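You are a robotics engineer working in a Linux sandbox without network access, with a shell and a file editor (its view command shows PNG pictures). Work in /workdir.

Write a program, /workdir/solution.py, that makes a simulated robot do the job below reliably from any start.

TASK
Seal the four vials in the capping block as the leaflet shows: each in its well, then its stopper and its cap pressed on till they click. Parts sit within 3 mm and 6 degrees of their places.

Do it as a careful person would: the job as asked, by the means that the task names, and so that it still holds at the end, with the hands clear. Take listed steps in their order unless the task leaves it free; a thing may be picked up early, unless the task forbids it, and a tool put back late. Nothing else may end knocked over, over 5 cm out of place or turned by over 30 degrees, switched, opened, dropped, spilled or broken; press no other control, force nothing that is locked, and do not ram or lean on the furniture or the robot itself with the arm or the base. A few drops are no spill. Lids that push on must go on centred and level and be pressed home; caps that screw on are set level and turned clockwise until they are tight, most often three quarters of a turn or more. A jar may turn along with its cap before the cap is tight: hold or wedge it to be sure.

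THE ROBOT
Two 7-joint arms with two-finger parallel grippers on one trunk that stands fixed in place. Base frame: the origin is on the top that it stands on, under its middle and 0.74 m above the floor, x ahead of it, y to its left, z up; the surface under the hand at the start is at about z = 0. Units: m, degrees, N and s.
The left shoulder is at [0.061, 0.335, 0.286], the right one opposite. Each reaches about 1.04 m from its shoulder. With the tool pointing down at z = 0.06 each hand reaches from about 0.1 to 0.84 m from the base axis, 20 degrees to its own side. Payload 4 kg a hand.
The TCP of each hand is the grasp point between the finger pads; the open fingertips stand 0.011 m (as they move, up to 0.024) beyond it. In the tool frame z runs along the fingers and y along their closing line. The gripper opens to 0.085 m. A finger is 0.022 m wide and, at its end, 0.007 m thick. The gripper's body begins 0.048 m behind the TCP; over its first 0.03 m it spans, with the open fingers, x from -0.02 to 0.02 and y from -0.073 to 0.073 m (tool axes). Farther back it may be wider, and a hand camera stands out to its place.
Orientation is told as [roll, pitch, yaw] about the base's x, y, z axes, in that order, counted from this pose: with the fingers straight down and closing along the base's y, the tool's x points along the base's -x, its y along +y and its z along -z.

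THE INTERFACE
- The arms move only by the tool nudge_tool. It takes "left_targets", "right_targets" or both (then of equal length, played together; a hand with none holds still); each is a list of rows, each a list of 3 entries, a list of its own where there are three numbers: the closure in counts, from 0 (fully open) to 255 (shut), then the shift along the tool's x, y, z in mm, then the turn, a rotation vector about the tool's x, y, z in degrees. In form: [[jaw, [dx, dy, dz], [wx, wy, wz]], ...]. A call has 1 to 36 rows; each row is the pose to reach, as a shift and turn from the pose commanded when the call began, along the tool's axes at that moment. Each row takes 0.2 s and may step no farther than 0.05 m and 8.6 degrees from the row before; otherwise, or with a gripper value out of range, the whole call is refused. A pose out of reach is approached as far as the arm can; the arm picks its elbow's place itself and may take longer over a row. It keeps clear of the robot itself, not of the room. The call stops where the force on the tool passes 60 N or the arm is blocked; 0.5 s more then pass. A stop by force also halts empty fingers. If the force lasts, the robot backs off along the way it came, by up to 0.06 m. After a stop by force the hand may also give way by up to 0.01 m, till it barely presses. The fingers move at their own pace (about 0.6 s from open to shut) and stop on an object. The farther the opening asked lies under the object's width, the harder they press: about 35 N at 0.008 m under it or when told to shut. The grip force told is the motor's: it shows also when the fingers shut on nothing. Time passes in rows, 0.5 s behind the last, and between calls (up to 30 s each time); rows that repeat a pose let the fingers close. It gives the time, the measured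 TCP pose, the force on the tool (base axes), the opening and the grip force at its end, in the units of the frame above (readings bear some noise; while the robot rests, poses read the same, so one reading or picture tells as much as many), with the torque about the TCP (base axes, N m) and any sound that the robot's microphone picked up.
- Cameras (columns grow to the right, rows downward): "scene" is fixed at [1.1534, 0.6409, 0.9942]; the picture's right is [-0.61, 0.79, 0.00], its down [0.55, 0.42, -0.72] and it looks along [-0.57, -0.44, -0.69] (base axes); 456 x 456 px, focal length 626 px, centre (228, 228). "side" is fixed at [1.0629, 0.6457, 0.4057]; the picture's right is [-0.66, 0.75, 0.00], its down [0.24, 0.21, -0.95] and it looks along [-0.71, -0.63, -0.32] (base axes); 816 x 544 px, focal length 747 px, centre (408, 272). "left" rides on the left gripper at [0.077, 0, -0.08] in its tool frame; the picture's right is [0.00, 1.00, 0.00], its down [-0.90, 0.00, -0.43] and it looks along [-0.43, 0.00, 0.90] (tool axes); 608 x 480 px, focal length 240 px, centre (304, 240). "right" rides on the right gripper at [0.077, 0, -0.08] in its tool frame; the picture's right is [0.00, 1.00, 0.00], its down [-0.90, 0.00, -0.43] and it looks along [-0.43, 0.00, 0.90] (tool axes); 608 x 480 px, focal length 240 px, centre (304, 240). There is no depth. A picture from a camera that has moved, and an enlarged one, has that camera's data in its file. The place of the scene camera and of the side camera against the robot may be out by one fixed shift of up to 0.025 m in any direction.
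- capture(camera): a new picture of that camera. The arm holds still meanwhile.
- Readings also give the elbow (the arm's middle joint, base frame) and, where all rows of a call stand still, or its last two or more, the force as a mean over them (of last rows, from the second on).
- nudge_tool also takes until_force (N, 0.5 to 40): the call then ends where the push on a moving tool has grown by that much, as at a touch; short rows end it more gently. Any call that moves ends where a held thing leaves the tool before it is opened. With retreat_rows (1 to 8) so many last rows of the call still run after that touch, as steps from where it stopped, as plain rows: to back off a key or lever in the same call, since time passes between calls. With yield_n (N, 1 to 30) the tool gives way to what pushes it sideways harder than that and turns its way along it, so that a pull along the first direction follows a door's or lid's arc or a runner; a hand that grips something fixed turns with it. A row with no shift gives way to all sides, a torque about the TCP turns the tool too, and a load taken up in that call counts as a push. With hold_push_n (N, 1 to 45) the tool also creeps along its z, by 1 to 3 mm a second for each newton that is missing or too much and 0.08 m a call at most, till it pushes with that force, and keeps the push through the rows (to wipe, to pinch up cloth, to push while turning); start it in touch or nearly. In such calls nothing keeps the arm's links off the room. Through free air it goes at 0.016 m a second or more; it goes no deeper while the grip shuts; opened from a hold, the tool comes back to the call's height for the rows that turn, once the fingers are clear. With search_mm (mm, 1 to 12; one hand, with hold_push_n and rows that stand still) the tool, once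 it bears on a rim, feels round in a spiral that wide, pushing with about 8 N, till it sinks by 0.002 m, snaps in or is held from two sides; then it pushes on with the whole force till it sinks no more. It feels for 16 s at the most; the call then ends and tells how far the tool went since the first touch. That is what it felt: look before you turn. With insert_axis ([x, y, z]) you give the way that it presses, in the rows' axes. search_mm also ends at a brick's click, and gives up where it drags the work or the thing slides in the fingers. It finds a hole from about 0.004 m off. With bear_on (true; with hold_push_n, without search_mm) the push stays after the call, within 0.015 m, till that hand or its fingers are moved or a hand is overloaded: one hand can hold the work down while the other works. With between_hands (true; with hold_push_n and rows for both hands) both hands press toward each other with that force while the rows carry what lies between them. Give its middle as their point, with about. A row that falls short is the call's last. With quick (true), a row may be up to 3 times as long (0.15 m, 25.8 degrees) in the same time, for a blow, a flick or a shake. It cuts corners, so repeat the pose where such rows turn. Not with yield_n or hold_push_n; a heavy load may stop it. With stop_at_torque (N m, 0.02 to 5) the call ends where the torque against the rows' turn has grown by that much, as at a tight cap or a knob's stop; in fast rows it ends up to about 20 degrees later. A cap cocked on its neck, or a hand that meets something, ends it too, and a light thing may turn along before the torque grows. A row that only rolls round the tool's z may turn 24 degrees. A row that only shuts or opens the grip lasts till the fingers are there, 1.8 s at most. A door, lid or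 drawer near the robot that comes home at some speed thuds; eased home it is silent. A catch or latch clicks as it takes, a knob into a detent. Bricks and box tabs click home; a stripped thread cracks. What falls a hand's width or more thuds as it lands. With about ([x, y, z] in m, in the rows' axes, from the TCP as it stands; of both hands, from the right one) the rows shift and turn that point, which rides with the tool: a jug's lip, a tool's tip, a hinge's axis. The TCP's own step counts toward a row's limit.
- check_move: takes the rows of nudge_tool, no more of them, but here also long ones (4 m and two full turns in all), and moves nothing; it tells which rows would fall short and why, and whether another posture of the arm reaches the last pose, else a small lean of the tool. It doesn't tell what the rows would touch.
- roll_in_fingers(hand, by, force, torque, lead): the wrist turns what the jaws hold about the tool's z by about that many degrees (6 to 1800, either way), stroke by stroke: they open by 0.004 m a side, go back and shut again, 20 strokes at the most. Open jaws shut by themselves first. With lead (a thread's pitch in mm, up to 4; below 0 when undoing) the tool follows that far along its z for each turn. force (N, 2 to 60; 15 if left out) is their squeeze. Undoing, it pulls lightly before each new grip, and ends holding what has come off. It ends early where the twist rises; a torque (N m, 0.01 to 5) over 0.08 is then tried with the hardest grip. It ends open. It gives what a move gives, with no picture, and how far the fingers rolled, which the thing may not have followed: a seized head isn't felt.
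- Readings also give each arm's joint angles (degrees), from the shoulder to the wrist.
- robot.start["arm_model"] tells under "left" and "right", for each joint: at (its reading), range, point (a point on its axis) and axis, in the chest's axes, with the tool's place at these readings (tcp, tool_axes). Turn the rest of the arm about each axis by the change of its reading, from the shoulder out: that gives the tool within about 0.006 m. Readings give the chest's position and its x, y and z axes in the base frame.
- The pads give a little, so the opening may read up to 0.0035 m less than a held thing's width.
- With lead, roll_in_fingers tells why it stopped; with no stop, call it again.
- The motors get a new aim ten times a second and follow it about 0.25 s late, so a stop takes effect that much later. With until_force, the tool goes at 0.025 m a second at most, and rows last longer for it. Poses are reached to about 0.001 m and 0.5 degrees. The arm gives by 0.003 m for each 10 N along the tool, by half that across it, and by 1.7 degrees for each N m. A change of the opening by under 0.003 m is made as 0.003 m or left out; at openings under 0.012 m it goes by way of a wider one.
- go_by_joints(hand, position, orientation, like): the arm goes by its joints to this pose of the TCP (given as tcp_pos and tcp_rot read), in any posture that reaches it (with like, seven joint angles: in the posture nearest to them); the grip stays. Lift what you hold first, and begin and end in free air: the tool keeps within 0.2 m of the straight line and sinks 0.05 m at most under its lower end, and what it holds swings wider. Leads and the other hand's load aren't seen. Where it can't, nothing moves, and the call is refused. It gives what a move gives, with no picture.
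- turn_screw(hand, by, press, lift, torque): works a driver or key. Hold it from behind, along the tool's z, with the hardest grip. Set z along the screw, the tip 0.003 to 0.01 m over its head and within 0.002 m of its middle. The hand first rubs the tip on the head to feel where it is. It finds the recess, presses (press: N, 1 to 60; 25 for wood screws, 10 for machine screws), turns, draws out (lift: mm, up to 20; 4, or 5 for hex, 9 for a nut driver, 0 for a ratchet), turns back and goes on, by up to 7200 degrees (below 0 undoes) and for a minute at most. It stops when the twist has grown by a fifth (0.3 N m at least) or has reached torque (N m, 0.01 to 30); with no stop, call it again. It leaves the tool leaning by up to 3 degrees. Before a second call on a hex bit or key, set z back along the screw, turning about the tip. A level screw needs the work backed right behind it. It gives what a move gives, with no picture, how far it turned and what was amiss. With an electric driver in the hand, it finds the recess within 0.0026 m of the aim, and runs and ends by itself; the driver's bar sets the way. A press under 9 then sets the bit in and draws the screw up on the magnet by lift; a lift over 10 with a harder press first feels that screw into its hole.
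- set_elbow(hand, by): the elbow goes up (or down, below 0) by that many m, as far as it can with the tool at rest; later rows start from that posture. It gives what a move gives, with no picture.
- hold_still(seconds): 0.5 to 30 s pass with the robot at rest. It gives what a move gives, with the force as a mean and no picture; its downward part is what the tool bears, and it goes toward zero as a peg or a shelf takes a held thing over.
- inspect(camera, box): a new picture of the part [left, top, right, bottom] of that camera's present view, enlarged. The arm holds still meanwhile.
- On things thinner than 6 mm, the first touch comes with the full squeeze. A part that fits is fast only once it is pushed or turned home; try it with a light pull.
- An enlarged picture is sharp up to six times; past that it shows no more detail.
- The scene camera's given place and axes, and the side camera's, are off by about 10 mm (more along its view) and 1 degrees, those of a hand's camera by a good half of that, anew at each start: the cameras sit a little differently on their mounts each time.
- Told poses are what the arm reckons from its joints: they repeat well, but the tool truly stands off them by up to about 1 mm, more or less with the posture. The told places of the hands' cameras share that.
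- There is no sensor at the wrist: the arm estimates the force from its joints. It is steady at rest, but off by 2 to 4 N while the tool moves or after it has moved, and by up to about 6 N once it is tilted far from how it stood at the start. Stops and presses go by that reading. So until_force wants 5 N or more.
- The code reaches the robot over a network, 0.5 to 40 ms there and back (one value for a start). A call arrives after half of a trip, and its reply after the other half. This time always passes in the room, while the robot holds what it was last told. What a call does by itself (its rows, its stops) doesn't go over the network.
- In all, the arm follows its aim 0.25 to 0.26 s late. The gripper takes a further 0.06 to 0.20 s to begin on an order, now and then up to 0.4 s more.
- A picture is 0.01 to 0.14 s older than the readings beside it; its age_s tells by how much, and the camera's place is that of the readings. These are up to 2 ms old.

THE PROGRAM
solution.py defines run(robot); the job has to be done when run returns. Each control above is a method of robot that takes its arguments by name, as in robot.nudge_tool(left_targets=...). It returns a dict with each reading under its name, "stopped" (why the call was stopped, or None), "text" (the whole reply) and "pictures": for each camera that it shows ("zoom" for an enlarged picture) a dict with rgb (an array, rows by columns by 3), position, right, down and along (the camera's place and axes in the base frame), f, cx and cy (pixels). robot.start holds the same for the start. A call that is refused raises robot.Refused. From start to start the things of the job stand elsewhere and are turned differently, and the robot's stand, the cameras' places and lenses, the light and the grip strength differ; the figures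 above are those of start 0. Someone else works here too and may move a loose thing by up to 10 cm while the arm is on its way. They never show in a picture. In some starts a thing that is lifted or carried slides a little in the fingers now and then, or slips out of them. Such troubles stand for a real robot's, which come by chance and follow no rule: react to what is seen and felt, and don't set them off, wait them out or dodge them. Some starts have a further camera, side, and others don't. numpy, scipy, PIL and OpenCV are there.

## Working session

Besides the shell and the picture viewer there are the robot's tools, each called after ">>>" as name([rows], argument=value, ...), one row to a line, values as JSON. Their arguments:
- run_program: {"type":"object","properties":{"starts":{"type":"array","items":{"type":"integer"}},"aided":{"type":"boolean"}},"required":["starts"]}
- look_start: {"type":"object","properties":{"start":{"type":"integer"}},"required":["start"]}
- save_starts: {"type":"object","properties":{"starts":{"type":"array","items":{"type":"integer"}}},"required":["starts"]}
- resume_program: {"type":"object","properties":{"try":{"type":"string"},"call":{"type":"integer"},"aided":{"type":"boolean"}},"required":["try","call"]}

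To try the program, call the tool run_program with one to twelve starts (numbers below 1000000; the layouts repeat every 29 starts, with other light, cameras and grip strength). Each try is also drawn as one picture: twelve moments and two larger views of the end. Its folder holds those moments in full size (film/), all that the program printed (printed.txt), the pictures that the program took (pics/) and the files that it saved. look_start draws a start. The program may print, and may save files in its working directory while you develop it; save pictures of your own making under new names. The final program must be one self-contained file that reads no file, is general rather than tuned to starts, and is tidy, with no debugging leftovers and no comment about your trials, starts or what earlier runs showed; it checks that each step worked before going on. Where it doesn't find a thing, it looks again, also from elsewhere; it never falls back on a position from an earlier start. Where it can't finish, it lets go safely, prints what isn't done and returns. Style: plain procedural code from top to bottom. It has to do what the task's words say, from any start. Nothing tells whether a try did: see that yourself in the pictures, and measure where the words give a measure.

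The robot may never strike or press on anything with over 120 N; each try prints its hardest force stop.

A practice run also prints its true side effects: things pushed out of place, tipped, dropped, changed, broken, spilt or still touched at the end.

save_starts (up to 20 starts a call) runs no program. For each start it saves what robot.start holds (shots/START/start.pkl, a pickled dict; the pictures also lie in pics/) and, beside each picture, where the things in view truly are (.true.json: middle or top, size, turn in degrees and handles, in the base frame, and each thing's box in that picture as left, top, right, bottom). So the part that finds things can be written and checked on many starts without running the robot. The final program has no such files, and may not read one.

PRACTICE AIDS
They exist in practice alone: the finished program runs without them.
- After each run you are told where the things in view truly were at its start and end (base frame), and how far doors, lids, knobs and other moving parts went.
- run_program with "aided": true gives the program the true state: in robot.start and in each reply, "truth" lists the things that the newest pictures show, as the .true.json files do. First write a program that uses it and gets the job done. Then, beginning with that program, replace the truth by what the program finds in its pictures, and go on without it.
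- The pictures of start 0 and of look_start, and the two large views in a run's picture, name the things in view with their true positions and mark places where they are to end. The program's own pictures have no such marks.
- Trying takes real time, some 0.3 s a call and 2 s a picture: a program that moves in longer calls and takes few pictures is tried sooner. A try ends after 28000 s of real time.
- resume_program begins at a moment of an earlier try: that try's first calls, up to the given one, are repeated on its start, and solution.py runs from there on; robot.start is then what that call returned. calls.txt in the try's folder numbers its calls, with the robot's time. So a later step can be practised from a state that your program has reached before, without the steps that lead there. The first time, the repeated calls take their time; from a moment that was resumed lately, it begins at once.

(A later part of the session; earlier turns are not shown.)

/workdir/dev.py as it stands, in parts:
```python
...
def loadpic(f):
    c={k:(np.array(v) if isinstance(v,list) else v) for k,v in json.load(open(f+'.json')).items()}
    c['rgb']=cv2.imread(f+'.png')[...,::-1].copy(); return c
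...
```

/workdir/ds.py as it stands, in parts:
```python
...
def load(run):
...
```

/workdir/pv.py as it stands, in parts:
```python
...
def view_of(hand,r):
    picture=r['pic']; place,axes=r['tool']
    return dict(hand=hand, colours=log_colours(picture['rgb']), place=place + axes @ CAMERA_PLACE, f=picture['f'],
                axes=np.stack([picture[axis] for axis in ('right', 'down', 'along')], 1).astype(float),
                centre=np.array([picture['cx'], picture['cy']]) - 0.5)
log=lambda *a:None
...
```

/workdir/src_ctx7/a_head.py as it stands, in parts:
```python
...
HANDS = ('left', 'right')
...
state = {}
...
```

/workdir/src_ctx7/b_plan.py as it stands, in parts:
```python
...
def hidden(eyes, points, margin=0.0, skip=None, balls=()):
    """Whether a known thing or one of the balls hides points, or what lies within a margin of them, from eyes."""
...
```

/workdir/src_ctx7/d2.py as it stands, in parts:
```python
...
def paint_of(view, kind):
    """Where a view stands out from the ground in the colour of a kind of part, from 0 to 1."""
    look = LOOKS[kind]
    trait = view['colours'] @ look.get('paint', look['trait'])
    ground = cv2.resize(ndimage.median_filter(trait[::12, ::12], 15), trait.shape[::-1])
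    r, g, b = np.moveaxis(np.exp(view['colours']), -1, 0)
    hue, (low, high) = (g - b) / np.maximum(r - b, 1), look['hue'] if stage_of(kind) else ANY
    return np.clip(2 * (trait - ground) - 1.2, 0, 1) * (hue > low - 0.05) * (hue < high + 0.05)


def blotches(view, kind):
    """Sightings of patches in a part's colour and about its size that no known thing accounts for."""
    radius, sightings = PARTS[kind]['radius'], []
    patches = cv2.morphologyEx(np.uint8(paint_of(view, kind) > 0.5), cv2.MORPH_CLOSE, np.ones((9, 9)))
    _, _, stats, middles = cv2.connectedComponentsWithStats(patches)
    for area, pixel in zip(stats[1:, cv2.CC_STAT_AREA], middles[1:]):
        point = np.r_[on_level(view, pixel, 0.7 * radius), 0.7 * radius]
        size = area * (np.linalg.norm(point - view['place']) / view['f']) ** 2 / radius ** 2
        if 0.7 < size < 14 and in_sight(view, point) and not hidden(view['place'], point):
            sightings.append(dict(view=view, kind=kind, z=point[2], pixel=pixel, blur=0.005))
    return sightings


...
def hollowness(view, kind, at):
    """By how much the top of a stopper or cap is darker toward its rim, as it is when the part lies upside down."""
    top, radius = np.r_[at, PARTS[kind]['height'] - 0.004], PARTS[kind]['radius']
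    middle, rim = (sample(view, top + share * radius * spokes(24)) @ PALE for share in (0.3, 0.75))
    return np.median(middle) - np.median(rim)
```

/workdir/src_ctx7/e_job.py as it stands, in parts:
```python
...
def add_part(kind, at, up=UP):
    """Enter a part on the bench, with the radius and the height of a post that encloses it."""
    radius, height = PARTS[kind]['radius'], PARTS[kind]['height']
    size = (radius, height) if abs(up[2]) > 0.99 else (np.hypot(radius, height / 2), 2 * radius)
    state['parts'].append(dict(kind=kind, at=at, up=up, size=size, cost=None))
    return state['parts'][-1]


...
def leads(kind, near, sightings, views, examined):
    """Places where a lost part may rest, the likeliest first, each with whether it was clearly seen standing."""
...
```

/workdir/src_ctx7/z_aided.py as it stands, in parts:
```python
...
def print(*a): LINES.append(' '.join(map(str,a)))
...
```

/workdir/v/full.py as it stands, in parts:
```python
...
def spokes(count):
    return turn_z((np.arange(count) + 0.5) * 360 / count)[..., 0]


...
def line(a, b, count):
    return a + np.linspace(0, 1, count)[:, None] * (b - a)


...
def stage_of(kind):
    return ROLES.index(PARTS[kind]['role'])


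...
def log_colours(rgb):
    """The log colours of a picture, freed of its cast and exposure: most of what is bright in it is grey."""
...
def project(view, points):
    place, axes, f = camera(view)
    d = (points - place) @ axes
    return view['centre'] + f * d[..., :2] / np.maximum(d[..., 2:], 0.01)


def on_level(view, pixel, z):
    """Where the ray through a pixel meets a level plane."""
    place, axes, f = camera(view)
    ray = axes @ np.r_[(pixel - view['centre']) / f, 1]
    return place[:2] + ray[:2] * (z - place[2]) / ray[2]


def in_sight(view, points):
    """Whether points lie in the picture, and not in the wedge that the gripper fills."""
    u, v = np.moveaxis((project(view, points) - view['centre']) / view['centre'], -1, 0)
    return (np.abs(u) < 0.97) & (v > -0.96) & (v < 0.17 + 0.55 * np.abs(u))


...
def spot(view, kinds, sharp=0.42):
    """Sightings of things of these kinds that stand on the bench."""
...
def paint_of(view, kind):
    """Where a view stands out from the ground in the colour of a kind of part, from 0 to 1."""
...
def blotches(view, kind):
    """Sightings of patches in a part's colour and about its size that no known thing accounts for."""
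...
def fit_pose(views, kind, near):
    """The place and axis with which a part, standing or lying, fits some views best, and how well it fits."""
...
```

```bash
cd /workdir && cat pv.py; for r in 027_start46 027_start58 031_start109 031_start61 031_start88 032_start109 032_start61 034_start178 035_start265; do echo $r $(grep -c "examined black" runs/$r/log.txt); grep -E "examined black" runs/$r/log.txt | awk '{print}' | sed -E 's/ +/ /g; s/NOTE examined black stopper//' | tail -3; done; grep -n "def middle_height" -A10 src/b_plan.py; grep -n "def tumbles" -A45 src/b_plan.py
```

```text
from ds import *
import time,sys
exec(open('src/a_head.py').read()+open('src/a2.py').read()+open('src/b_plan.py').read()+open('src/d_see.py').read()+open('src/d2.py').read())
def view_of(hand,r):
    picture=r['pic']; place,axes=r['tool']
    return dict(hand=hand, colours=log_colours(picture['rgb']), place=place + axes @ CAMERA_PLACE, f=picture['f'],
                axes=np.stack([picture[axis] for axis in ('right', 'down', 'along')], 1).astype(float),
                centre=np.array([picture['cx'], picture['cy']]) - 0.5)
log=lambda *a:None
state['mount']={h:np.zeros(7) for h in HANDS}
np.set_printoptions(precision=3,suppress=True,linewidth=170)
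def truths(T):
    out=[]
    for t in T or []:
        if t['name'] in NAME and t['foot_top_z'][0]<0.002: out.append((NAME[t['name']],np.array(t['centre'][:2])))
        if 'block' in t['name']:
            for o,c in WELLS: out.append((c+' ring',np.array(t['centre'][:2])+o*turn_z(t['yaw'])[:2,0]))
    return out
def truemount(R,h):
    obs=[]
    for r in R:
        if r['hand']==h and r['tag'] in('survey','calib','pick'):
            v=view_of(h,r['pic']); T=truths(r['truth'])
            for k in ('blue cap','red cap','orange stopper','blue ring','red ring'):
                if 'ring' in k and sum(r['done']): continue
                for s,xy in spot(v,k):
                    c=[p for kk,p in T if kk==k and np.hypot(*(p-xy))<0.03]
                    if s>(0.9 if 'ring' not in k else 0.6) and c:
                        z=LOOKS[k]['on'][1]; p,fit=pinpoint(v,k,xy,0.004)
                        obs.append((v,project(v,np.r_[p,z]),np.r_[c[0],z],k))
    def res(m):
        state['mount'][h]=m
        return np.concatenate([project(v,P)-u for v,u,P,k in obs])
    s=least_squares(res,np.zeros(6),loss='soft_l1',f_scale=0.5); e=res(s.x)
    return s.x,np.median(np.abs(e)),len(obs)
027_start46 2
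  [0.651 0.083] [0.652 0.085] [0. 0. 1.] 0.86 False 3
  [0.649 0.068] [0.649 0.068] [0. 0. 1.] 0.67 True 3
027_start58 2
  [ 0.496 -0.034] [ 0.497 -0.034] [0. 0. 1.] 0.85 False 3
  [ 0.511 -0.024] [ 0.511 -0.025] [0. 0. 1.] 0.73 True 3
031_start109 20
  [0.519 0.022] [0.525 0.007] [0. 0. 1.] 0.32 False 3
  [ 0.479 -0.19 ] [ 0.459 -0.183] [-0.991 0.134 0. ] 0.41 False 3
  [0.518 0.089] [0.501 0.086] [-0.859 -0.512 0. ] 0.37 False 3
031_start61 19
  [ 0.418 -0.181] [ 0.42 -0.177] [-0.229 0.973 0. ] 0.52 False 3
  [ 0.293 -0.22 ] [ 0.289 -0.199] [ 0.228 -0.974 0. ] 0.38 False 3
  [ 0.515 -0.18 ] [ 0.545 -0.183] [-0.102 -0.995 0. ] 0.41 False 3
031_start88 1
  [ 0.491 -0.097] [ 0.494 -0.097] [0. 0. 1.] 0.69 False 3
032_start109 1
  [ 0.121 -0.008] [ 0.115 -0.012] [0. 0. 1.] 0.51 False 3
032_start61 1
  [ 0.231 -0.081] [ 0.231 -0.082] [0. 0. 1.] 0.67 False 3
034_start178 6
  [ 0.436 -0.275] [ 0.447 -0.242] [0.994 0.107 0. ] 0.24 False 3
  [ 0.256 -0.681] [ 0.258 -0.682] [0. 0. 1.] 0.82 False 3
  [ 0.274 -0.683] [ 0.275 -0.684] [0. 0. 1.] 0.68 True 3
035_start265 18
  [ 0.522 -0.31 ] [ 0.5 -0.322] [0. 0. 1.] 0.33 False 3
  [ 0.156 -0.408] [ 0.157 -0.408] [0. 0. 1.] 0.89 False 1
  [ 0.275 -0.383] [ 0.28 -0.386] [0. 0. 1.] 0.59 True 3
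481:def middle_height(kind, lean):
482-    """How high the middle of a part is when it rests on the bench with its axis at a lean."""
483-    points = np.array(PARTS[kind]['profile']) - [0, PARTS[kind]['height'] / 2]
484-    return (points @ [np.sin(np.radians(lean)), -np.cos(np.radians(lean))]).max()
485-
486-
487-def astride(hand, kind, at, lean, grip, yaws, tilt, room):
488-    """Poses that have the middle of a resting part at a grip in the tool's frame, and what each costs.
489-
490-    They are raised where the fingertips would have less than some room over the bench."""
491-    poses, t = pose_with(np.r_[at, middle_height(kind, lean)], grip, yaws, tilt), np.radians(tilt)
497:def tumbles(fallen, target):
498-    """Ways to take a fallen part and set it down at a target, as (cost, hand, take, put), the best first.
499-
500-    It is turned toward upright by a quarter turn at most, or else laid so that this can be done next."""
501-    kind, lean, found = fallen['kind'], lean_of(fallen), []
502-    heading, turn = np.degrees(np.arctan2(fallen['up'][1], fallen['up'][0])), min(lean, 90)
503-    grip, room = np.array([0, 0, fingertip(open_for(kind, 0)) - 0.012]), min(PARTS[kind]['hold'], 0.006) - 0.001
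504-    moves = [(tilt, tilt - np.sign(tilt) * turn, 180 * (tilt < 0)) for tilt in (-45, -35, -25, -15, 35, 45, 55, 65)]
505-    moves += [(tilt, tilt, back) for tilt in (0, 25, -25) for back in (0, 180) if lean < 170]
506-    for hand, (first, last, back) in itertools.product(HANDS, moves):
507-        yaws = heading + back + np.array([0, -12, 12]) if lean < 170 else YAWS
508-        takes, take_costs = astride(hand, kind, fallen['at'], lean, grip, yaws, first, room)
509-        if not np.isfinite(take_costs.min()):
510-            continue
511-        held = (np.r_[fallen['at'], middle_height(kind, lean)] - takes[0, :3]) @ axes_of(takes[0])
512-        puts, put_costs = astride(hand, kind, target, lean - abs(last - first), held, YAWS, last, 0)
513-        if first == last:
514-            put_costs += 4 + astride(hand, kind, target, lean, grip, YAWS - back, 45, room)[1]
515-        take_costs[1:] += 1.5 * (lean < 170)
516-        for i, j in itertools.product(np.argsort(take_costs)[:12:4], np.argsort(put_costs)[:12:4]):
517-            effort = abs(first + last) / 60 + 2 * np.hypot(*(target - fallen['at']))
518-            found.append((take_costs[i] + put_costs[j] + effort, hand, takes[i], puts[j]))
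519-    return sorted((way for way in found if np.isfinite(way[0])), key=lambda way: way[0])
```

```bash
cd /workdir && cat > p31.py <<'E'
from pv import *
exec(open('src/e_job.py').read())
from multiprocessing import Pool
def searches(run):
    "yield (views of first search stops, truth place, state rec)"
    R=load(run); L=open('runs/%s/log.txt'%run).read().split('\n'); shot=-1; ex=[]
    for l in L:
        s=l.split()
        if s[:1]==['shot']: shot=int(s[1])
        if 'examined black' in l:
            import re
            f=[float(a) for a in re.findall(r'-?\d+\.\d*',l)]; ex.append((shot,int(s[-1]),np.array(f[:2]),f[7]))
    return R,ex
def setstate(r):
    state.update(mount=r['mount'],block=r['block'],block_found=True,done=r['done'],load=dict.fromkeys(HANDS),parts=[],ground=[np.zeros(2)],bumps=[])
    for k,a in r['parts']:
        if k: add_part(k,a)
def one(run):
    out=[run]; R,ex=searches(run)
    first=ex[0][0]-ex[0][1]+1; i=first-1
    while i>0 and R[i]['tool'][0][2]>0.3: i-=1
    idx=list(range(i+1,first)); r=R[first-1]; setstate(r)
    known=[p['at'] for p in state['parts'] if p['kind']=='black stopper']
    T=[np.array(t['centre']) for q in R[idx[0]:ex[0][0]+1] for t in q['truth'] or [] if t['name']=='black vial stopper' and t['centre'][2]<0.03 and all(np.hypot(*(t['centre'][:2]-k))>0.02 for k in known)] if idx else []
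    V=[view_of(R[k]['hand'],R[k]) for k in idx]
    out.append('views %d truth %s'%(len(V),T[:1]))
    if V:
        S=[s for v in V for s in spot(v,['black stopper'])]
        near=ex[0][2] if not T else T[0][:2]+0.08
        out.append('  leads '+' '.join('%s%s'%(a.round(2),'*'*s) for a,s in leads('black stopper',near,S,V,[])[:9]))
    fits=[]
    for shot,n,near,old in ex:
        setstate(R[shot]); V=[view_of(R[k]['hand'],R[k]) for k in range(shot-n+1,shot+1)]
        at,up,fit=fit_pose(V,'black stopper',near)
        t=[t for q in R[shot-n+1:shot+1] for t in q['truth'] or [] if t['name']=='black vial stopper' and np.hypot(*(t['centre'][:2]-near))<0.03]
        fits.append('%.2f>%.2f'%(old,fit)+('[T%d err %.1f up %.1f]'%(t[0]['tilt'],1000*np.hypot(*(t[0]['centre'][:2]-at)),up[2]) if t else ''))
    out.append('  '+' '.join(fits)); return '\n'.join(out)
if __name__=='__main__':
    for x in Pool(2).map(one,'027_start46 027_start58 031_start109 031_start61 031_start88 032_start109 032_start61 034_start178 035_start265'.split(),1): print(x)
E
time python3 p31.py
```

```text
multiprocessing.pool.RemoteTraceback: 
"""
Traceback (most recent call last):
  File "/workdir/p31.py", line 19, in one
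    out=[run]; R,ex=searches(run)
                    ~~~~~~~~^^^^^
  File "/workdir/p31.py", line 12, in searches
    f=[float(a) for a in re.findall(r'-?\d+\.\d*',l)]; ex.append((shot,int(s[-1]),np.array(f[:2]),f[7]))
                                                                                                  ~^^^
IndexError: list index out of range
"""

The above exception was the direct cause of the following exception:

Traceback (most recent call last):
  File "/workdir/p31.py", line 39, in <module>
    for x in Pool(2).map(one,'027_start46 027_start58 031_start109 031_start61 031_start88 032_start109 032_start61 034_start178 035_start265'.split(),1): print(x)
             ~~~~~~~~~~~^^^^^^^^^^^^^^^^^^^^^^^^^^^^^^^^^^^^^^^^^^^^^^^^^^^^^^^^^^^^^^^^^^^^^^^^^^^^^^^^^^^^^^^^^^^^^^^^^^^^^^^^^^^^^^^^^^^^^^^^^^^^^^^^^
IndexError: list index out of range

real	0m24.649s
user	0m37.124s
sys	0m0.987s
```

```bash
cd /workdir && sed -i "s/np.array(f\[:2\]),f\[7\]))/np.array(f[:2]),f[-1]))/" p31.py && sed -i "s/    out=\[run\]; R,ex=searches(run)/    out=[run]; R,ex=searches(run)/" p31.py && time python3 p31.py 2>&1 | tail -40 | cut -c1-330
```

```text
numpy/_core/fromnumeric.py:3860: RuntimeWarning: Mean of empty slice.
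  return _methods._mean(a, axis=axis, dtype=dtype,
numpy/_core/_methods.py:144: RuntimeWarning: invalid value encountered in scalar divide
  ret = ret.dtype.type(ret / rcount)
027_start46
views 6 truth [array([0.653, 0.086, 0.006])]
  leads [0.65 0.08] [ 0.89 -0.09] [ 0.61 -0.19] [ 0.6  -0.14] [ 0.64 -0.2 ] [ 0.58 -0.2 ] [ 0.46 -0.14] [ 0.69 -0.21] [ 0.67 -0.23]
  0.86>0.86[T180 err 1.2 up 1.0] 0.67>0.66[T0 err 0.8 up 1.0]
027_start58
views 6 truth [array([ 0.497, -0.035,  0.006])]
  leads [ 0.5  -0.03] [ 0.5  -0.13] [ 0.53 -0.19] [ 0.57 -0.2 ] [ 0.47 -0.2 ] [ 0.49 -0.18] [ 0.56 -0.12] [ 0.45 -0.13] [ 0.55 -0.19]
  0.85>0.85[T180 err 0.9 up 1.0] 0.73>0.73[T0 err 1.3 up 1.0]
031_start109
views 7 truth [array([ 0.12 , -0.008,  0.006])]
  leads [ 0.12 -0.01]* [ 0.12 -0.01] [ 0.02 -0.1 ] [0.22 0.42] [0.55 0.03] [0.56 0.07] [ 0.59 -0.01] [0.6  0.12] [0.49 0.38]
  0.58>0.58 0.30>0.29 0.48>0.48 0.60>0.60 0.22>0.22 0.56>0.56 0.18>0.18 0.22>0.22 0.36>0.36 0.30>0.30 0.36>0.36 0.24>0.25 0.18>0.18 0.56>0.56 1.00>nan 0.13>0.13 0.37>0.38 0.32>0.32 0.41>0.41 0.37>0.37
031_start61
views 7 truth [array([0.374, 0.048, 0.006])]
  leads [0.37 0.05]* [0.37 0.05] [ 0.54 -0.12] [ 0.56 -0.21] [0.34 0.4 ] [0.82 0.08] [ 0.24 -0.17] [0.36 0.53]
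  0.27>0.27 0.15>0.15 0.50>0.50 0.35>0.35 0.48>0.48 1.00>nan 0.00>0.00 0.19>0.19 0.44>0.44 0.41>0.41 0.32>0.33 0.37>0.48 0.16>0.16 0.34>0.34 0.42>0.42 0.32>0.32 0.52>0.52 0.38>0.38 0.41>0.41
031_start88
views 7 truth [array([ 0.495, -0.097,  0.006])]
  leads [ 0.49 -0.1 ]* [ 0.49 -0.1 ] [ 0.49 -0.1 ] [ 0.55 -0.16] [ 0.58 -0.27] [0.82 0.08] [ 0.56 -0.24] [ 0.34 -0.14] [ 0.3  -0.13]
  0.69>0.69[T0 err 1.1 up 1.0]
032_start109
views 6 truth [array([ 0.12 , -0.008,  0.006])]
  leads [ 0.12 -0.01]* [ 0.12 -0.01] [0.22 0.41] [0.56 0.05] [0.57 0.09] [ 0.42 -0.24] [0.6  0.12]
  0.51>0.51[T0 err 7.8 up 1.0]
032_start61
views 6 truth [array([ 0.231, -0.081,  0.006])]
  leads [ 0.23 -0.08]* [ 0.23 -0.08] [ 0.23 -0.08] [ 0.54 -0.21] [ 0.6  -0.22]
  0.67>0.68[T0 err 0.7 up 1.0]
034_start178
views 6 truth [array([ 0.153, -0.26 ,  0.006])]
  leads [ 0.16 -0.26] [0.2  0.02] [ 0.13 -0.  ] [ 0.44 -0.28] [0.38 0.09] [ 0.48 -0.01] [ 0.55 -0.27] [ 0.55 -0.3 ] [ 0.57 -0.23]
  0.58>0.58[T0 err 12.8 up 1.0] 0.32>0.32 0.52>0.52 0.24>0.24 0.82>0.82[T180 err 1.6 up 1.0] 0.68>0.68[T0 err 0.7 up 1.0]
035_start265
views 6 truth [array([ 0.156, -0.407,  0.006])]
  leads [ 0.42 -0.36] [ 0.42 -0.24] [ 0.47 -0.28] [ 0.47 -0.25] [ 0.43 -0.54] [ 0.48 -0.31] [ 0.49 -0.21] [ 0.55 -0.28]
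  0.07>0.07 0.21>0.21 0.25>0.25 0.29>0.29 0.26>0.26 0.32>0.32 0.31>0.31 0.29>0.29 0.15>0.23 0.29>0.29 0.25>0.25 0.45>0.45 0.30>0.30 0.66>0.67 0.34>0.34 0.33>0.33 0.89>0.89[T180 err 1.2 up 1.0] 0.59>0.59[T0 err 5.9 up 1.0]
real	0m35.744s
user	1m0.950s
sys	0m0.655s
```

```bash
cd /workdir && python3 - <<'E'
s=open('src/d2.py').read()
s=s.replace("""    ground = cv2.resize(ndimage.median_filter(trait[::12, ::12], 15), trait.shape[::-1])
""","""    # Shadows and other patches that are much wider than the part count as ground.
    wide = int(3.4 * PARTS[kind]['radius'] * view['f'] / view['place'][2])
    ground = np.maximum(cv2.resize(ndimage.median_filter(trait[::12, ::12], 15), trait.shape[::-1]),
                        ndimage.grey_opening(trait, wide))
""")
open('src/d2.py','w').write(s)
E
python3 p31.py 2>/dev/null | cut -c1-300
```

```text
027_start46
views 6 truth [array([0.653, 0.086, 0.006])]
  leads [0.65 0.08] [ 0.65 -0.13] [ 0.89 -0.09] [ 0.61 -0.19] [ 0.64 -0.2 ] [ 0.57 -0.14] [0.6 0.4] [ 0.58 -0.2 ] [0.5 0.4]
  0.86>0.87[T180 err 1.4 up 1.0] 0.67>0.69[T0 err 0.5 up 1.0]
027_start58
views 6 truth [array([ 0.497, -0.035,  0.006])]
  leads [ 0.5  -0.03] [ 0.53 -0.19] [ 0.57 -0.2 ] [ 0.47 -0.2 ] [ 0.49 -0.18] [ 0.51 -0.13] [ 0.55 -0.19] [0.82 0.08] [ 0.63 -0.24]
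  0.85>0.85[T180 err 0.9 up 1.0] 0.73>0.73[T0 err 0.8 up 1.0]
031_start109
views 7 truth [array([ 0.12 , -0.008,  0.006])]
  leads [ 0.12 -0.01]* [ 0.12 -0.01] [ 0.02 -0.1 ] [0.22 0.42] [0.55 0.03] [0.56 0.07] [ 0.44 -0.09] [ 0.59 -0.01] [ 0.11 -0.32]
  0.58>0.62 0.30>0.33 0.48>0.51 0.60>0.60 0.22>0.32 0.56>0.62 0.18>0.16 0.22>0.22 0.36>0.36 0.30>0.29 0.36>0.36 0.24>0.25 0.18>0.16 0.56>0.57 1.00>nan 0.13>0.26 0.37>0.38 0.32>0.32 0.41>0.41 0.37>0.37
031_start61
views 7 truth [array([0.374, 0.048, 0.006])]
  leads [0.37 0.05]* [0.37 0.05] [ 0.51 -0.12] [ 0.56 -0.21] [0.06 0.21] [0.06 0.28] [ 0.25 -0.17] [0.37 0.48] [0.82 0.08]
  0.27>0.19 0.15>0.14 0.50>0.52 0.35>0.35 0.48>0.47 1.00>nan 0.00>0.00 0.19>0.16 0.44>0.44 0.41>0.41 0.32>0.33 0.37>0.48 0.16>0.16 0.34>0.34 0.42>0.42 0.32>0.32 0.52>0.52 0.38>0.38 0.41>0.41
031_start88
views 7 truth [array([ 0.495, -0.097,  0.006])]
  leads [ 0.49 -0.1 ]* [ 0.49 -0.1 ] [ 0.49 -0.1 ] [ 0.55 -0.16] [ 0.58 -0.27] [0.82 0.08] [ 0.43 -0.15] [ 0.56 -0.24] [ 0.34 -0.14]
  0.69>0.71[T0 err 1.5 up 1.0]
032_start109
views 6 truth [array([ 0.12 , -0.008,  0.006])]
  leads [ 0.12 -0.01]* [ 0.12 -0.01] [0.22 0.41] [0.56 0.05] [0.57 0.09] [0.6  0.12] [ 0.11 -0.32] [0.53 0.38]
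  0.51>0.56[T0 err 3.9 up 1.0]
032_start61
views 6 truth [array([ 0.231, -0.081,  0.006])]
  leads [ 0.23 -0.08]* [ 0.23 -0.08] [ 0.23 -0.08] [ 0.54 -0.21] [0.06 0.28] [ 0.6  -0.22] [0.18 0.4 ]
  0.67>0.68[T0 err 0.7 up 1.0]
034_start178
views 6 truth [array([ 0.153, -0.26 ,  0.006])]
  leads [ 0.16 -0.26] [ 0.1  -0.31] [0.21 0.02] [ 0.12 -0.33] [ 0.45 -0.24] [ 0.44 -0.27] [0.38 0.09] [ 0.48 -0.01] [ 0.45 -0.4 ]
  0.58>0.58[T0 err 13.1 up 1.0] 0.32>0.06 0.52>0.52 0.24>0.22 0.82>0.83[T180 err 1.5 up 1.0] 0.68>0.70[T0 err 0.7 up 1.0]
035_start265
views 6 truth [array([ 0.156, -0.407,  0.006])]
  leads [ 0.16 -0.41] [ 0.42 -0.24] [ 0.11 -0.35] [ 0.47 -0.28] [ 0.47 -0.25] [ 0.42 -0.29] [ 0.11 -0.32] [ 0.48 -0.31] [ 0.49 -0.21]
  0.07>0.43 0.21>0.18 0.25>0.25 0.29>0.25 0.26>0.26 0.32>0.32 0.31>0.31 0.29>0.29 0.15>0.20 0.29>0.29 0.25>0.24 0.45>0.45 0.30>0.30 0.66>0.67 0.34>0.32 0.33>0.34 0.89>0.90[T180 err 1.2 up 1.0] 0.59>0.74[T0 err 0.7 up 1.0]
```

```bash
cd /workdir && cat > p32.py <<'E'
from p31 import *
R=load('037_start345'); r=R[60]; setstate(r)
print(r['block'],r['done'])
state['parts']=[]; state['done']=[1,1,2,2]
for k,a in [('orange stopper',(0.105,0.076)),('blue cap',(0.336,-0.131)),('red cap',(0.384,0.012)),('red cap',(0.054,-0.091)),('blue cap',(0.288,0.035))]: add_part(k,np.array(a))
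def vw(n):
    f=glob.glob('runs/036_start345/pics/%03d_*.png'%n)[0][:-4]; p=loadpic(f)
    return dict(hand=f.split('_')[-1],colours=log_colours(p['rgb']),place=np.array(p['position']),f=p['f'],axes=np.stack([p[a] for a in('right','down','along')],1).astype(float),centre=np.array([p['cx'],p['cy']])-0.5)
N=sorted(int(f.split('/')[-1].split('_')[0]) for f in glob.glob('runs/036_start345/pics/*.png')); N=[n for n in N if n>320]
V=[vw(n) for n in N]
print(' '.join('%d:%.2f'%(n,v['place'][2]) for n,v in zip(N,V))[:700])
H=[v for v in V if v['place'][2]>0.4]
for m in (6,12,18,30):
    S=[s for v in H[:m] for s in spot(v,['black stopper'])]
    print(m,' '.join('%s%s'%(a.round(3),'*'*s) for a,s in leads('black stopper',np.array([0.2,-0.06]),S,H[:m],[])[:6]))
C=[(n,v) for n,v in zip(N,V) if v['place'][2]<0.4]
for i in range(0,len(C)-2):
    P=np.array([0.148,-0.06,0.01])
    if all(in_sight(v,P) and np.linalg.norm(v['place']-P)<0.3 for n,v in C[i:i+3]): print([n for n,v in C[i:i+3]],fit_pose([v for n,v in C[i:i+3]],'black stopper',np.array([0.15,-0.06])))
E
python3 p32.py 2>&1 | cut -c1-700
```

```text
[ 0.2   -0.025 89.995] [2, 2, 2, 2]
331:0.43 334:0.43 337:0.43 340:0.43 343:0.43 346:0.43 349:0.20 355:0.24 358:0.29 361:0.20 366:0.24 370:0.29 373:0.20 376:0.29 379:0.20 382:0.20 386:0.24 390:0.29 396:0.43 400:0.43 403:0.43 406:0.43 409:0.43 412:0.43 417:0.20 420:0.29 424:0.20 427:0.20 430:0.29 433:0.39 436:0.20 439:0.29 442:0.20 445:0.20 449:0.29 452:0.39 458:0.43 461:0.43 464:0.43 467:0.43 471:0.43 474:0.43 478:0.39 481:0.20 486:0.24 490:0.29 493:0.24 497:0.39 502:0.29 505:0.24 508:0.39 511:0.29 517:0.43 520:0.43 523:0.43 526:0.43 529:0.43 532:0.43 537:0.20 543:0.24 546:0.29 549:0.20 552:0.29 555:0.24 558:0.24 561:0.39 566:0.20 569:0.29 572:0.39 579:0.43 582:0.43 585:0.43 588:0.43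 591:0.43 594:0.43 598:0.20 603:0.24 607:0.2
6 [ 0.109 -0.321] [ 0.428 -0.217] [ 0.433 -0.104] [0.525 0.082] [0.529 0.053] [0.109 0.307]
12 [ 0.108 -0.318] [ 0.431 -0.216] [ 0.441 -0.154] [ 0.433 -0.104] [-0.181 -0.135] [0.525 0.082]
18 [ 0.56  -0.006] [ 0.108 -0.317] [ 0.433 -0.216] [ 0.443 -0.153] [ 0.03  -0.285] [0.468 0.059]
30 [ 0.56  -0.006] [ 0.446 -0.152] [ 0.438 -0.215] [ 0.108 -0.317] [0.471 0.054] [ 0.468 -0.003]
```

```bash
cd /workdir && sed -i '/^for m in/,$d' p32.py && cat > p33.py <<'E'
from p32 import *
P=np.array([0.148,-0.06,0.0095]); ims=[]
for n,v in list(zip(N,V))[:24]:
    if v['place'][2]<0.38: continue
    u=project(v,P); p=paint_of(v,'black stopper')
    b=[on_level(v,s['pixel'],s['z']).round(3) for s in blotches(v,'black stopper') if np.hypot(*(s['pixel']-u))<30]
    print(n,u.round(),in_sight(v,P),hidden(v['place'],P),b,[s['fit'] for s in spot(v,['black stopper']) if np.hypot(*(s['pixel']-u))<30])
    x,y=u.astype(int)
    if 30<x<578 and 30<y<450: ims.append(cv2.cvtColor(cv2.resize(np.uint8(255*p[y-30:y+30,x-30:x+30]),(160,160)),cv2.COLOR_GRAY2BGR))
cv2.imwrite('v/c.png',np.hstack(ims))
E
python3 p33.py | tail -n +3 | cut -c1-200; grep -n "def gap_to_mast" -A8 src/b_plan.py;  grep -n "def posts" -A12 src/b_plan.py
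```

```text
331 [275. 176.] True False [] []
334 [296. 200.] True False [] []
337 [324. 194.] True False [] []
340 [336. 165.] True False [] []
343 [317. 141.] True False [] []
346 [284. 146.] True False [] []
396 [330. 174.] True False [] []
400 [312. 197.] True False [] []
403 [283. 195.] True False [] []
406 [270. 167.] True False [] []
409 [288. 140.] True False [] []
412 [321. 144.] True False [] []
139:def gap_to_mast(points):
140-    return np.minimum.reduce([gap_to_post(points, (0, 0), 0.05, 0.05),
141-                              gap_to_box(points, np.array([-0.023, 0, 0.078]), np.array([0.091, 0.03, 0.025])),
142-                              gap_to_rod(points, 0.1 * UP, np.array([-0.12, 0, 0.8]), 0.022)])
143-
144-
145-def gap_to_base(points, hand):
146-    return np.minimum.reduce([gap_to_post(points, BASE[hand], 0.046, 0.2),
147-                              gap_to_rod(points, np.r_[BASE[hand], 0.22], np.r_[BASE[hand], SHOULDER_Z], 0.055),
170:def posts(skip=None):
171-    """What stands on the bench and in the wells, as (centre, radius, top), but for what stands at skip."""
172-    found = [(p['at'], *p['size']) for p in state['parts']]
173-    for index, (_, ring) in enumerate(WELLS):
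174-        if state['done'][index]:
175-            found.append((well_place(index), RINGS[ring][0] - 0.0027, MOUTH_Z[ring] - 0.014))
176-            found.append((well_place(index), 0.018, MOUTH_Z[ring] + 0.008))
177-    return [p for p in found if skip is None or np.hypot(*(p[0] - skip)) > 0.012]
178-
179-
180-def hidden(eyes, points, margin=0.0, skip=None, balls=()):
181-    """Whether a known thing or one of the balls hides points, or what lies within a margin of them, from eyes."""
182-    share = np.linspace(0.02, 0.8, 24)
```

View /workdir/v/c.png

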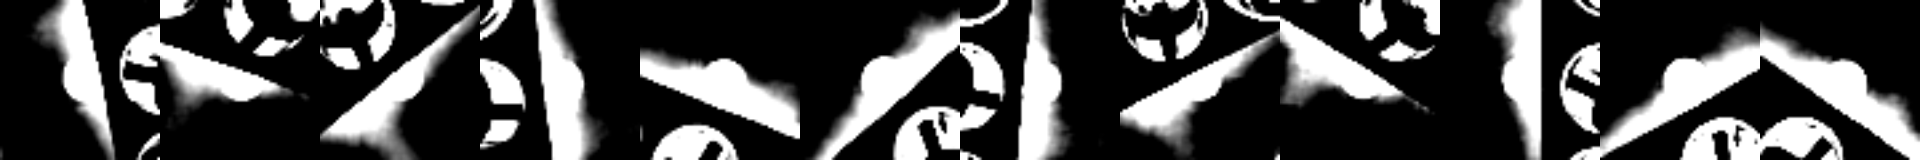

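```bash
cd /workdir && python3 - <<'E'
s=open('src/d2.py').read()
a=s.index("    # Shadows and other"); b=s.index("    r, g, b = np.moveaxis(np.exp(view['colours'])")
s=s[:a]+"""    ground = cv2.resize(ndimage.median_filter(trait[::12, ::12], 15), trait.shape[::-1])
    if look['trait'] @ PALE < -1:
        # Shadows are dark too, but longer than the part in some direction.
        half = int(2 * PARTS[kind]['radius'] * view['f'] / view['place'][2])
        for x, y, _ in np.rint(half * spokes(32)[:16]).astype(int).tolist():
            stroke = cv2.line(np.zeros((2 * half + 1,) * 2, np.uint8), (half - x, half - y), (half + x, half + y), 1)
            ground = np.maximum(ground, cv2.morphologyEx(trait, cv2.MORPH_OPEN, stroke))
"""+s[b:]
open('src/d2.py','w').write(s)
E
python3 p33.py | tail -n +3 | cut -c1-200; python3 p31.py 2>/dev/null | cut -c1-300
```

```text
331 [275. 176.] True False [] []
334 [296. 200.] True False [] []
337 [324. 194.] True False [] []
340 [336. 165.] True False [] []
343 [317. 141.] True False [] []
346 [284. 146.] True False [] []
396 [330. 174.] True False [] []
400 [312. 197.] True False [] []
403 [283. 195.] True False [array([ 0.151, -0.056])] []
406 [270. 167.] True False [] []
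409 [288. 140.] True False [] []
412 [321. 144.] True False [] []
027_start46
views 6 truth [array([0.653, 0.086, 0.006])]
  leads [0.65 0.08] [0.82 0.08] [0.9  0.07] [ 0.8  -0.08] [ 0.89 -0.09] [ 0.61 -0.19] [ 0.58 -0.2 ] [ 0.64 -0.2 ] [ 0.79 -0.17]
  0.86>0.89[T180 err 1.2 up 1.0] 0.67>0.72[T0 err 0.4 up 1.0]
027_start58
views 6 truth [array([ 0.497, -0.035,  0.006])]
  leads [ 0.5  -0.03] [ 0.53 -0.19] [ 0.57 -0.2 ] [ 0.47 -0.2 ] [ 0.81 -0.07] [ 0.49 -0.18] [0.82 0.08] [ 0.55 -0.19] [ 0.79 -0.07]
  0.85>0.87[T180 err 0.8 up 1.0] 0.73>0.76[T0 err 0.8 up 1.0]
031_start109
views 7 truth [array([ 0.12 , -0.008,  0.006])]
  leads [ 0.12 -0.01]* [ 0.12 -0.01] [ 0.12 -0.01] [ 0.02 -0.1 ] [0.22 0.41] [0.55 0.03] [0.56 0.07] [0.38 0.41] [ 0.59 -0.01]
  0.58>0.50 0.30>0.23 0.48>0.24 0.60>0.40 0.22>0.37 0.56>0.67 0.18>0.49 0.22>0.38 0.36>0.30 0.30>0.29 0.36>0.28 0.24>0.28 0.18>0.39 0.56>0.61 1.00>nan 0.13>0.10 0.37>0.37 0.32>0.32 0.41>0.40 0.37>0.37
031_start61
views 7 truth [array([0.374, 0.048, 0.006])]
  leads [0.37 0.05]* [0.37 0.05] [0.37 0.05] [0.07 0.21] [ 0.56 -0.21]
  0.27>0.01 0.15>0.54 0.50>0.38 0.35>0.31 0.48>0.24 1.00>nan 0.00>0.00 0.19>0.50 0.44>0.34 0.41>0.39 0.32>0.33 0.37>0.56 0.16>0.15 0.34>0.34 0.42>0.41 0.32>0.32 0.52>0.48 0.38>0.31 0.41>0.34
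031_start88
views 7 truth [array([ 0.495, -0.097,  0.006])]
  leads [ 0.49 -0.1 ]* [ 0.49 -0.1 ] [ 0.49 -0.1 ] [ 0.58 -0.27] [ 0.56 -0.24] [0.41 0.15] [0.81 0.08] [ 0.14 -0.04] [ 0.88 -0.08]
  0.69>0.75[T0 err 1.6 up 1.0]
032_start109
views 6 truth [array([ 0.12 , -0.008,  0.006])]
  leads [ 0.12 -0.01]* [ 0.12 -0.01] [ 0.12 -0.01] [0.21 0.41] [0.56 0.05] [0.57 0.09] [0.6  0.12] [0.23 0.49]
  0.51>0.82[T0 err 1.3 up 1.0]
032_start61
views 6 truth [array([ 0.231, -0.081,  0.006])]
  leads [ 0.23 -0.08]* [ 0.23 -0.08] [ 0.23 -0.08] [ 0.54 -0.21] [ 0.52 -0.22] [ 0.6  -0.22]
  0.67>0.76[T0 err 0.9 up 1.0]
034_start178
views 6 truth [array([ 0.153, -0.26 ,  0.006])]
  leads [ 0.16 -0.26] [0.22 0.02] [0.37 0.01] [0.22 0.11] [0.37 0.09] [0.18 0.22] [ 0.55 -0.27] [ 0.55 -0.3 ] [ 0.57 -0.23]
  0.58>0.56[T0 err 13.3 up 1.0] 0.32>0.00 0.52>0.33 0.24>0.29 0.82>0.84[T180 err 0.9 up 1.0] 0.68>0.75[T0 err 1.2 up 1.0]
035_start265
views 6 truth [array([ 0.156, -0.407,  0.006])]
  leads [ 0.16 -0.41] [ 0.47 -0.28] [ 0.47 -0.25] [ 0.48 -0.31] [ 0.49 -0.21] [ 0.49 -0.56] [0.37 0.01] [ 0.55 -0.28] [ 0.55 -0.23]
  0.07>0.00 0.21>0.36 0.25>0.26 0.29>0.45 0.26>0.25 0.32>0.32 0.31>0.21 0.29>0.28 0.15>0.35 0.29>0.24 0.25>0.21 0.45>0.39 0.30>0.26 0.66>0.46 0.34>0.16 0.33>0.25 0.89>0.93[T180 err 1.2 up 1.0] 0.59>0.90[T0 err 0.7 up 1.0]
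```

View /workdir/v/c.png

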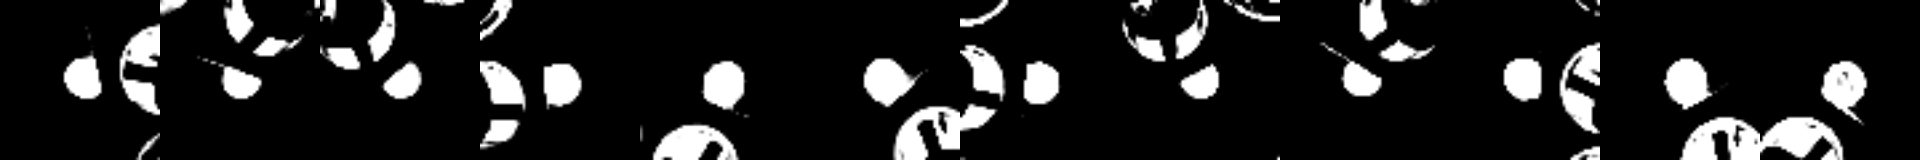

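```bash
cd /workdir && python3 - <<'E'
s=open('src/d2.py').read()
s=s.replace("""            ground = np.maximum(ground, cv2.morphologyEx(trait, cv2.MORPH_OPEN, stroke))
""","""            ground = np.maximum(ground, cv2.morphologyEx(trait, cv2.MORPH_OPEN, stroke))
        trait = np.where(np.abs(view['colours'] @ RED) < 0.2, trait, ground)
""")
s=s.replace("""    radius, sightings = PARTS[kind]['radius'], []
    patches = cv2.morphologyEx(np.uint8(paint_of(view, kind) > 0.5), cv2.MORPH_CLOSE, np.ones((9, 9)))
""","""    radius, gap, sightings = PARTS[kind]['radius'], 3 if stage_of(kind) else 9, []
    patches = cv2.morphologyEx(np.uint8(paint_of(view, kind) > 0.5), cv2.MORPH_CLOSE, np.ones((gap, gap)))
""")
open('src/d2.py','w').write(s)
E
cat >> p33.py <<'E'
H=[v for v in V if v['place'][2]>0.4]
for m in (6,12):
    S=[s for v in H[:m] for s in spot(v,['black stopper'])]
    print(m,' '.join('%s%s'%(a.round(3),'*'*s) for a,s in leads('black stopper',np.array([0.2,-0.06]),S,H[:m],[])[:6]))
print(fit_pose(H[:6:2],'black stopper',np.array([0.15,-0.06])),[hollowness(v,'black stopper',np.array([0.148,-0.06])) for v in H[:6]])
E
python3 p33.py | tail -n +3 | cut -c1-300; python3 p31.py 2>/dev/null | cut -c1-250
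```

```text
331 [275. 176.] True False [array([ 0.149, -0.057])] []
334 [296. 200.] True False [array([ 0.147, -0.057])] []
337 [324. 194.] True False [array([ 0.147, -0.06 ])] []
340 [336. 165.] True False [array([ 0.149, -0.06 ])] []
343 [317. 141.] True False [array([ 0.149, -0.059])] []
346 [284. 146.] True False [array([ 0.149, -0.057])] []
396 [330. 174.] True False [array([ 0.149, -0.06 ])] []
400 [312. 197.] True False [array([ 0.148, -0.059])] []
403 [283. 195.] True False [array([ 0.148, -0.057])] []
406 [270. 167.] True False [array([ 0.149, -0.057])] []
409 [288. 140.] True False [array([ 0.149, -0.058])] []
412 [321. 144.] True False [array([ 0.149, -0.058])] []
6 [ 0.148 -0.058] [0.523 0.003] [ 0.502 -0.253] [ 0.501 -0.093] [ 0.507 -0.149] [0.522 0.06 ]
12 [ 0.148 -0.058] [ 0.521 -0.146] [ 0.511 -0.249] [0.523 0.003] [ 0.402 -0.162] [ 0.529 -0.08 ]
(array([ 0.147, -0.059]), array([0.996, 0.093, 0.   ]), np.float64(0.720160086771983)) [np.float64(0.2011020580927525), np.float64(-0.08000322182973196), np.float64(-0.05712942282358835), np.float64(0.16126803557078073), np.float64(0.23470163345336914), np.float64(0.13806593418121338)]
027_start46
views 6 truth [array([0.653, 0.086, 0.006])]
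  leads [0.65 0.08] [0.82 0.08] [0.89 0.07] [ 0.89 -0.09] [ 0.8  -0.09] [ 0.52 -0.21] [1.   0.04] [ 0.59 -0.19] [1.03 0.09]
  0.86>0.89[T180 err 1.2 up 1.0] 0.67>0.72[T0 err 0.4 up 1.0]
027_start58
views 6 truth [array([ 0.497, -0.035,  0.006])]
  leads [ 0.5  -0.03] [0.82 0.08] [ 0.43 -0.21] [ 0.48 -0.19] [ 0.8  -0.09] [ 0.62 -0.22] [ 0.32 -0.2 ] [ 0.41 -0.19] [ 0.47 -0.23]
  0.85>0.87[T180 err 0.8 up 1.0] 0.73>0.76[T0 err 0.8 up 1.0]
031_start109
views 7 truth [array([ 0.12 , -0.008,  0.006])]
  leads [ 0.12 -0.01]* [ 0.12 -0.01] [ 0.12 -0.01] [ 0.02 -0.11] [ 0.51 -0.11] [0.22 0.41] [ 0.51 -0.17] [0.62 0.08] [ 0.55 -0.01]
  0.58>0.41 0.30>0.12 0.48>0.19 0.60>0.40 0.22>0.39 0.56>0.61 0.18>0.19 0.22>0.11 0.36>0.17 0.30>0.09 0.36>0.30 0.24>0.20 0.18>0.26 0.56>0.50 1.00>nan 0.13>0.10 0.37>0.14 0.32>0.09 0.41>0.28 0.37>0.14
031_start61
views 7 truth [array([0.374, 0.048, 0.006])]
  leads [0.37 0.05]* [0.37 0.05] [0.37 0.05] [0.57 0.06] [ 0.37 -0.22] [ 0.32 -0.24] [ 0.48 -0.23] [ 0.55 -0.22] [ 0.39 -0.26]
  0.27>0.01 0.15>0.11 0.50>0.23 0.35>0.14 0.48>0.24 1.00>nan 0.00>0.00 0.19>0.19 0.44>0.12 0.41>0.16 0.32>0.31 0.37>0.49 0.16>0.12 0.34>0.31 0.42>0.42 0.32>0.32 0.52>0.33 0.38>0.12 0.41>0.10
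031_start88
views 7 truth [array([ 0.495, -0.097,  0.006])]
  leads [ 0.49 -0.1 ]* [ 0.49 -0.1 ] [ 0.49 -0.1 ] [0.6  0.06] [0.41 0.16] [ 0.5  -0.25] [ 0.4  -0.21] [ 0.34 -0.22] [ 0.57 -0.25]
  0.69>0.75[T0 err 1.6 up 1.0]
032_start109
views 6 truth [array([ 0.12 , -0.008,  0.006])]
  leads [ 0.12 -0.01]* [ 0.12 -0.01] [ 0.12 -0.01] [0.09 0.2 ] [ 0.51 -0.11] [0.21 0.41] [ 0.51 -0.17] [ 0.54 -0.01] [ 0.53 -0.13]
  0.51>0.82[T0 err 1.3 up 1.0]
032_start61
views 6 truth [array([ 0.231, -0.081,  0.006])]
  leads [ 0.23 -0.08]* [ 0.23 -0.08] [ 0.23 -0.08] [ 0.37 -0.23] [ 0.22 -0.27] [ 0.32 -0.25] [ 0.46 -0.24] [ 0.48 -0.23] [ 0.52 -0.23]
  0.67>0.76[T0 err 0.9 up 1.0]
034_start178
views 6 truth [array([ 0.153, -0.26 ,  0.006])]
  leads [ 0.16 -0.26] [0.22 0.03] [ 0.01 -0.24] [-0.06 -0.26] [0.37 0.09] [0.18 0.21] [ 0.55 -0.33] [0.37 0.17] [0.54 0.05]
  0.58>0.56[T0 err 13.3 up 1.0] 0.32>0.00 0.52>0.33 0.24>0.14 0.82>0.84[T180 err 0.9 up 1.0] 0.68>0.75[T0 err 1.2 up 1.0]
035_start265
views 6 truth [array([ 0.156, -0.407,  0.006])]
  leads [ 0.16 -0.41] [ 0.48 -0.36] [ 0.48 -0.45] [ 0.48 -0.51] [ 0.66 -0.29] [0.22 0.02] [0.39 0.  ] [ 0.54 -0.55] [ 0.61 -0.31]
  0.07>0.00 0.21>0.17 0.25>0.11 0.29>0.20 0.26>0.13 0.32>0.09 0.31>0.10 0.29>0.28 0.15>0.13 0.29>0.27 0.25>0.11 0.45>0.42 0.30>0.18 0.66>0.46 0.34>0.07 0.33>0.11 0.89>0.93[T180 err 1.2 up 1.0] 0.59>0.90[T0 err 0.7 up 1.0]
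```

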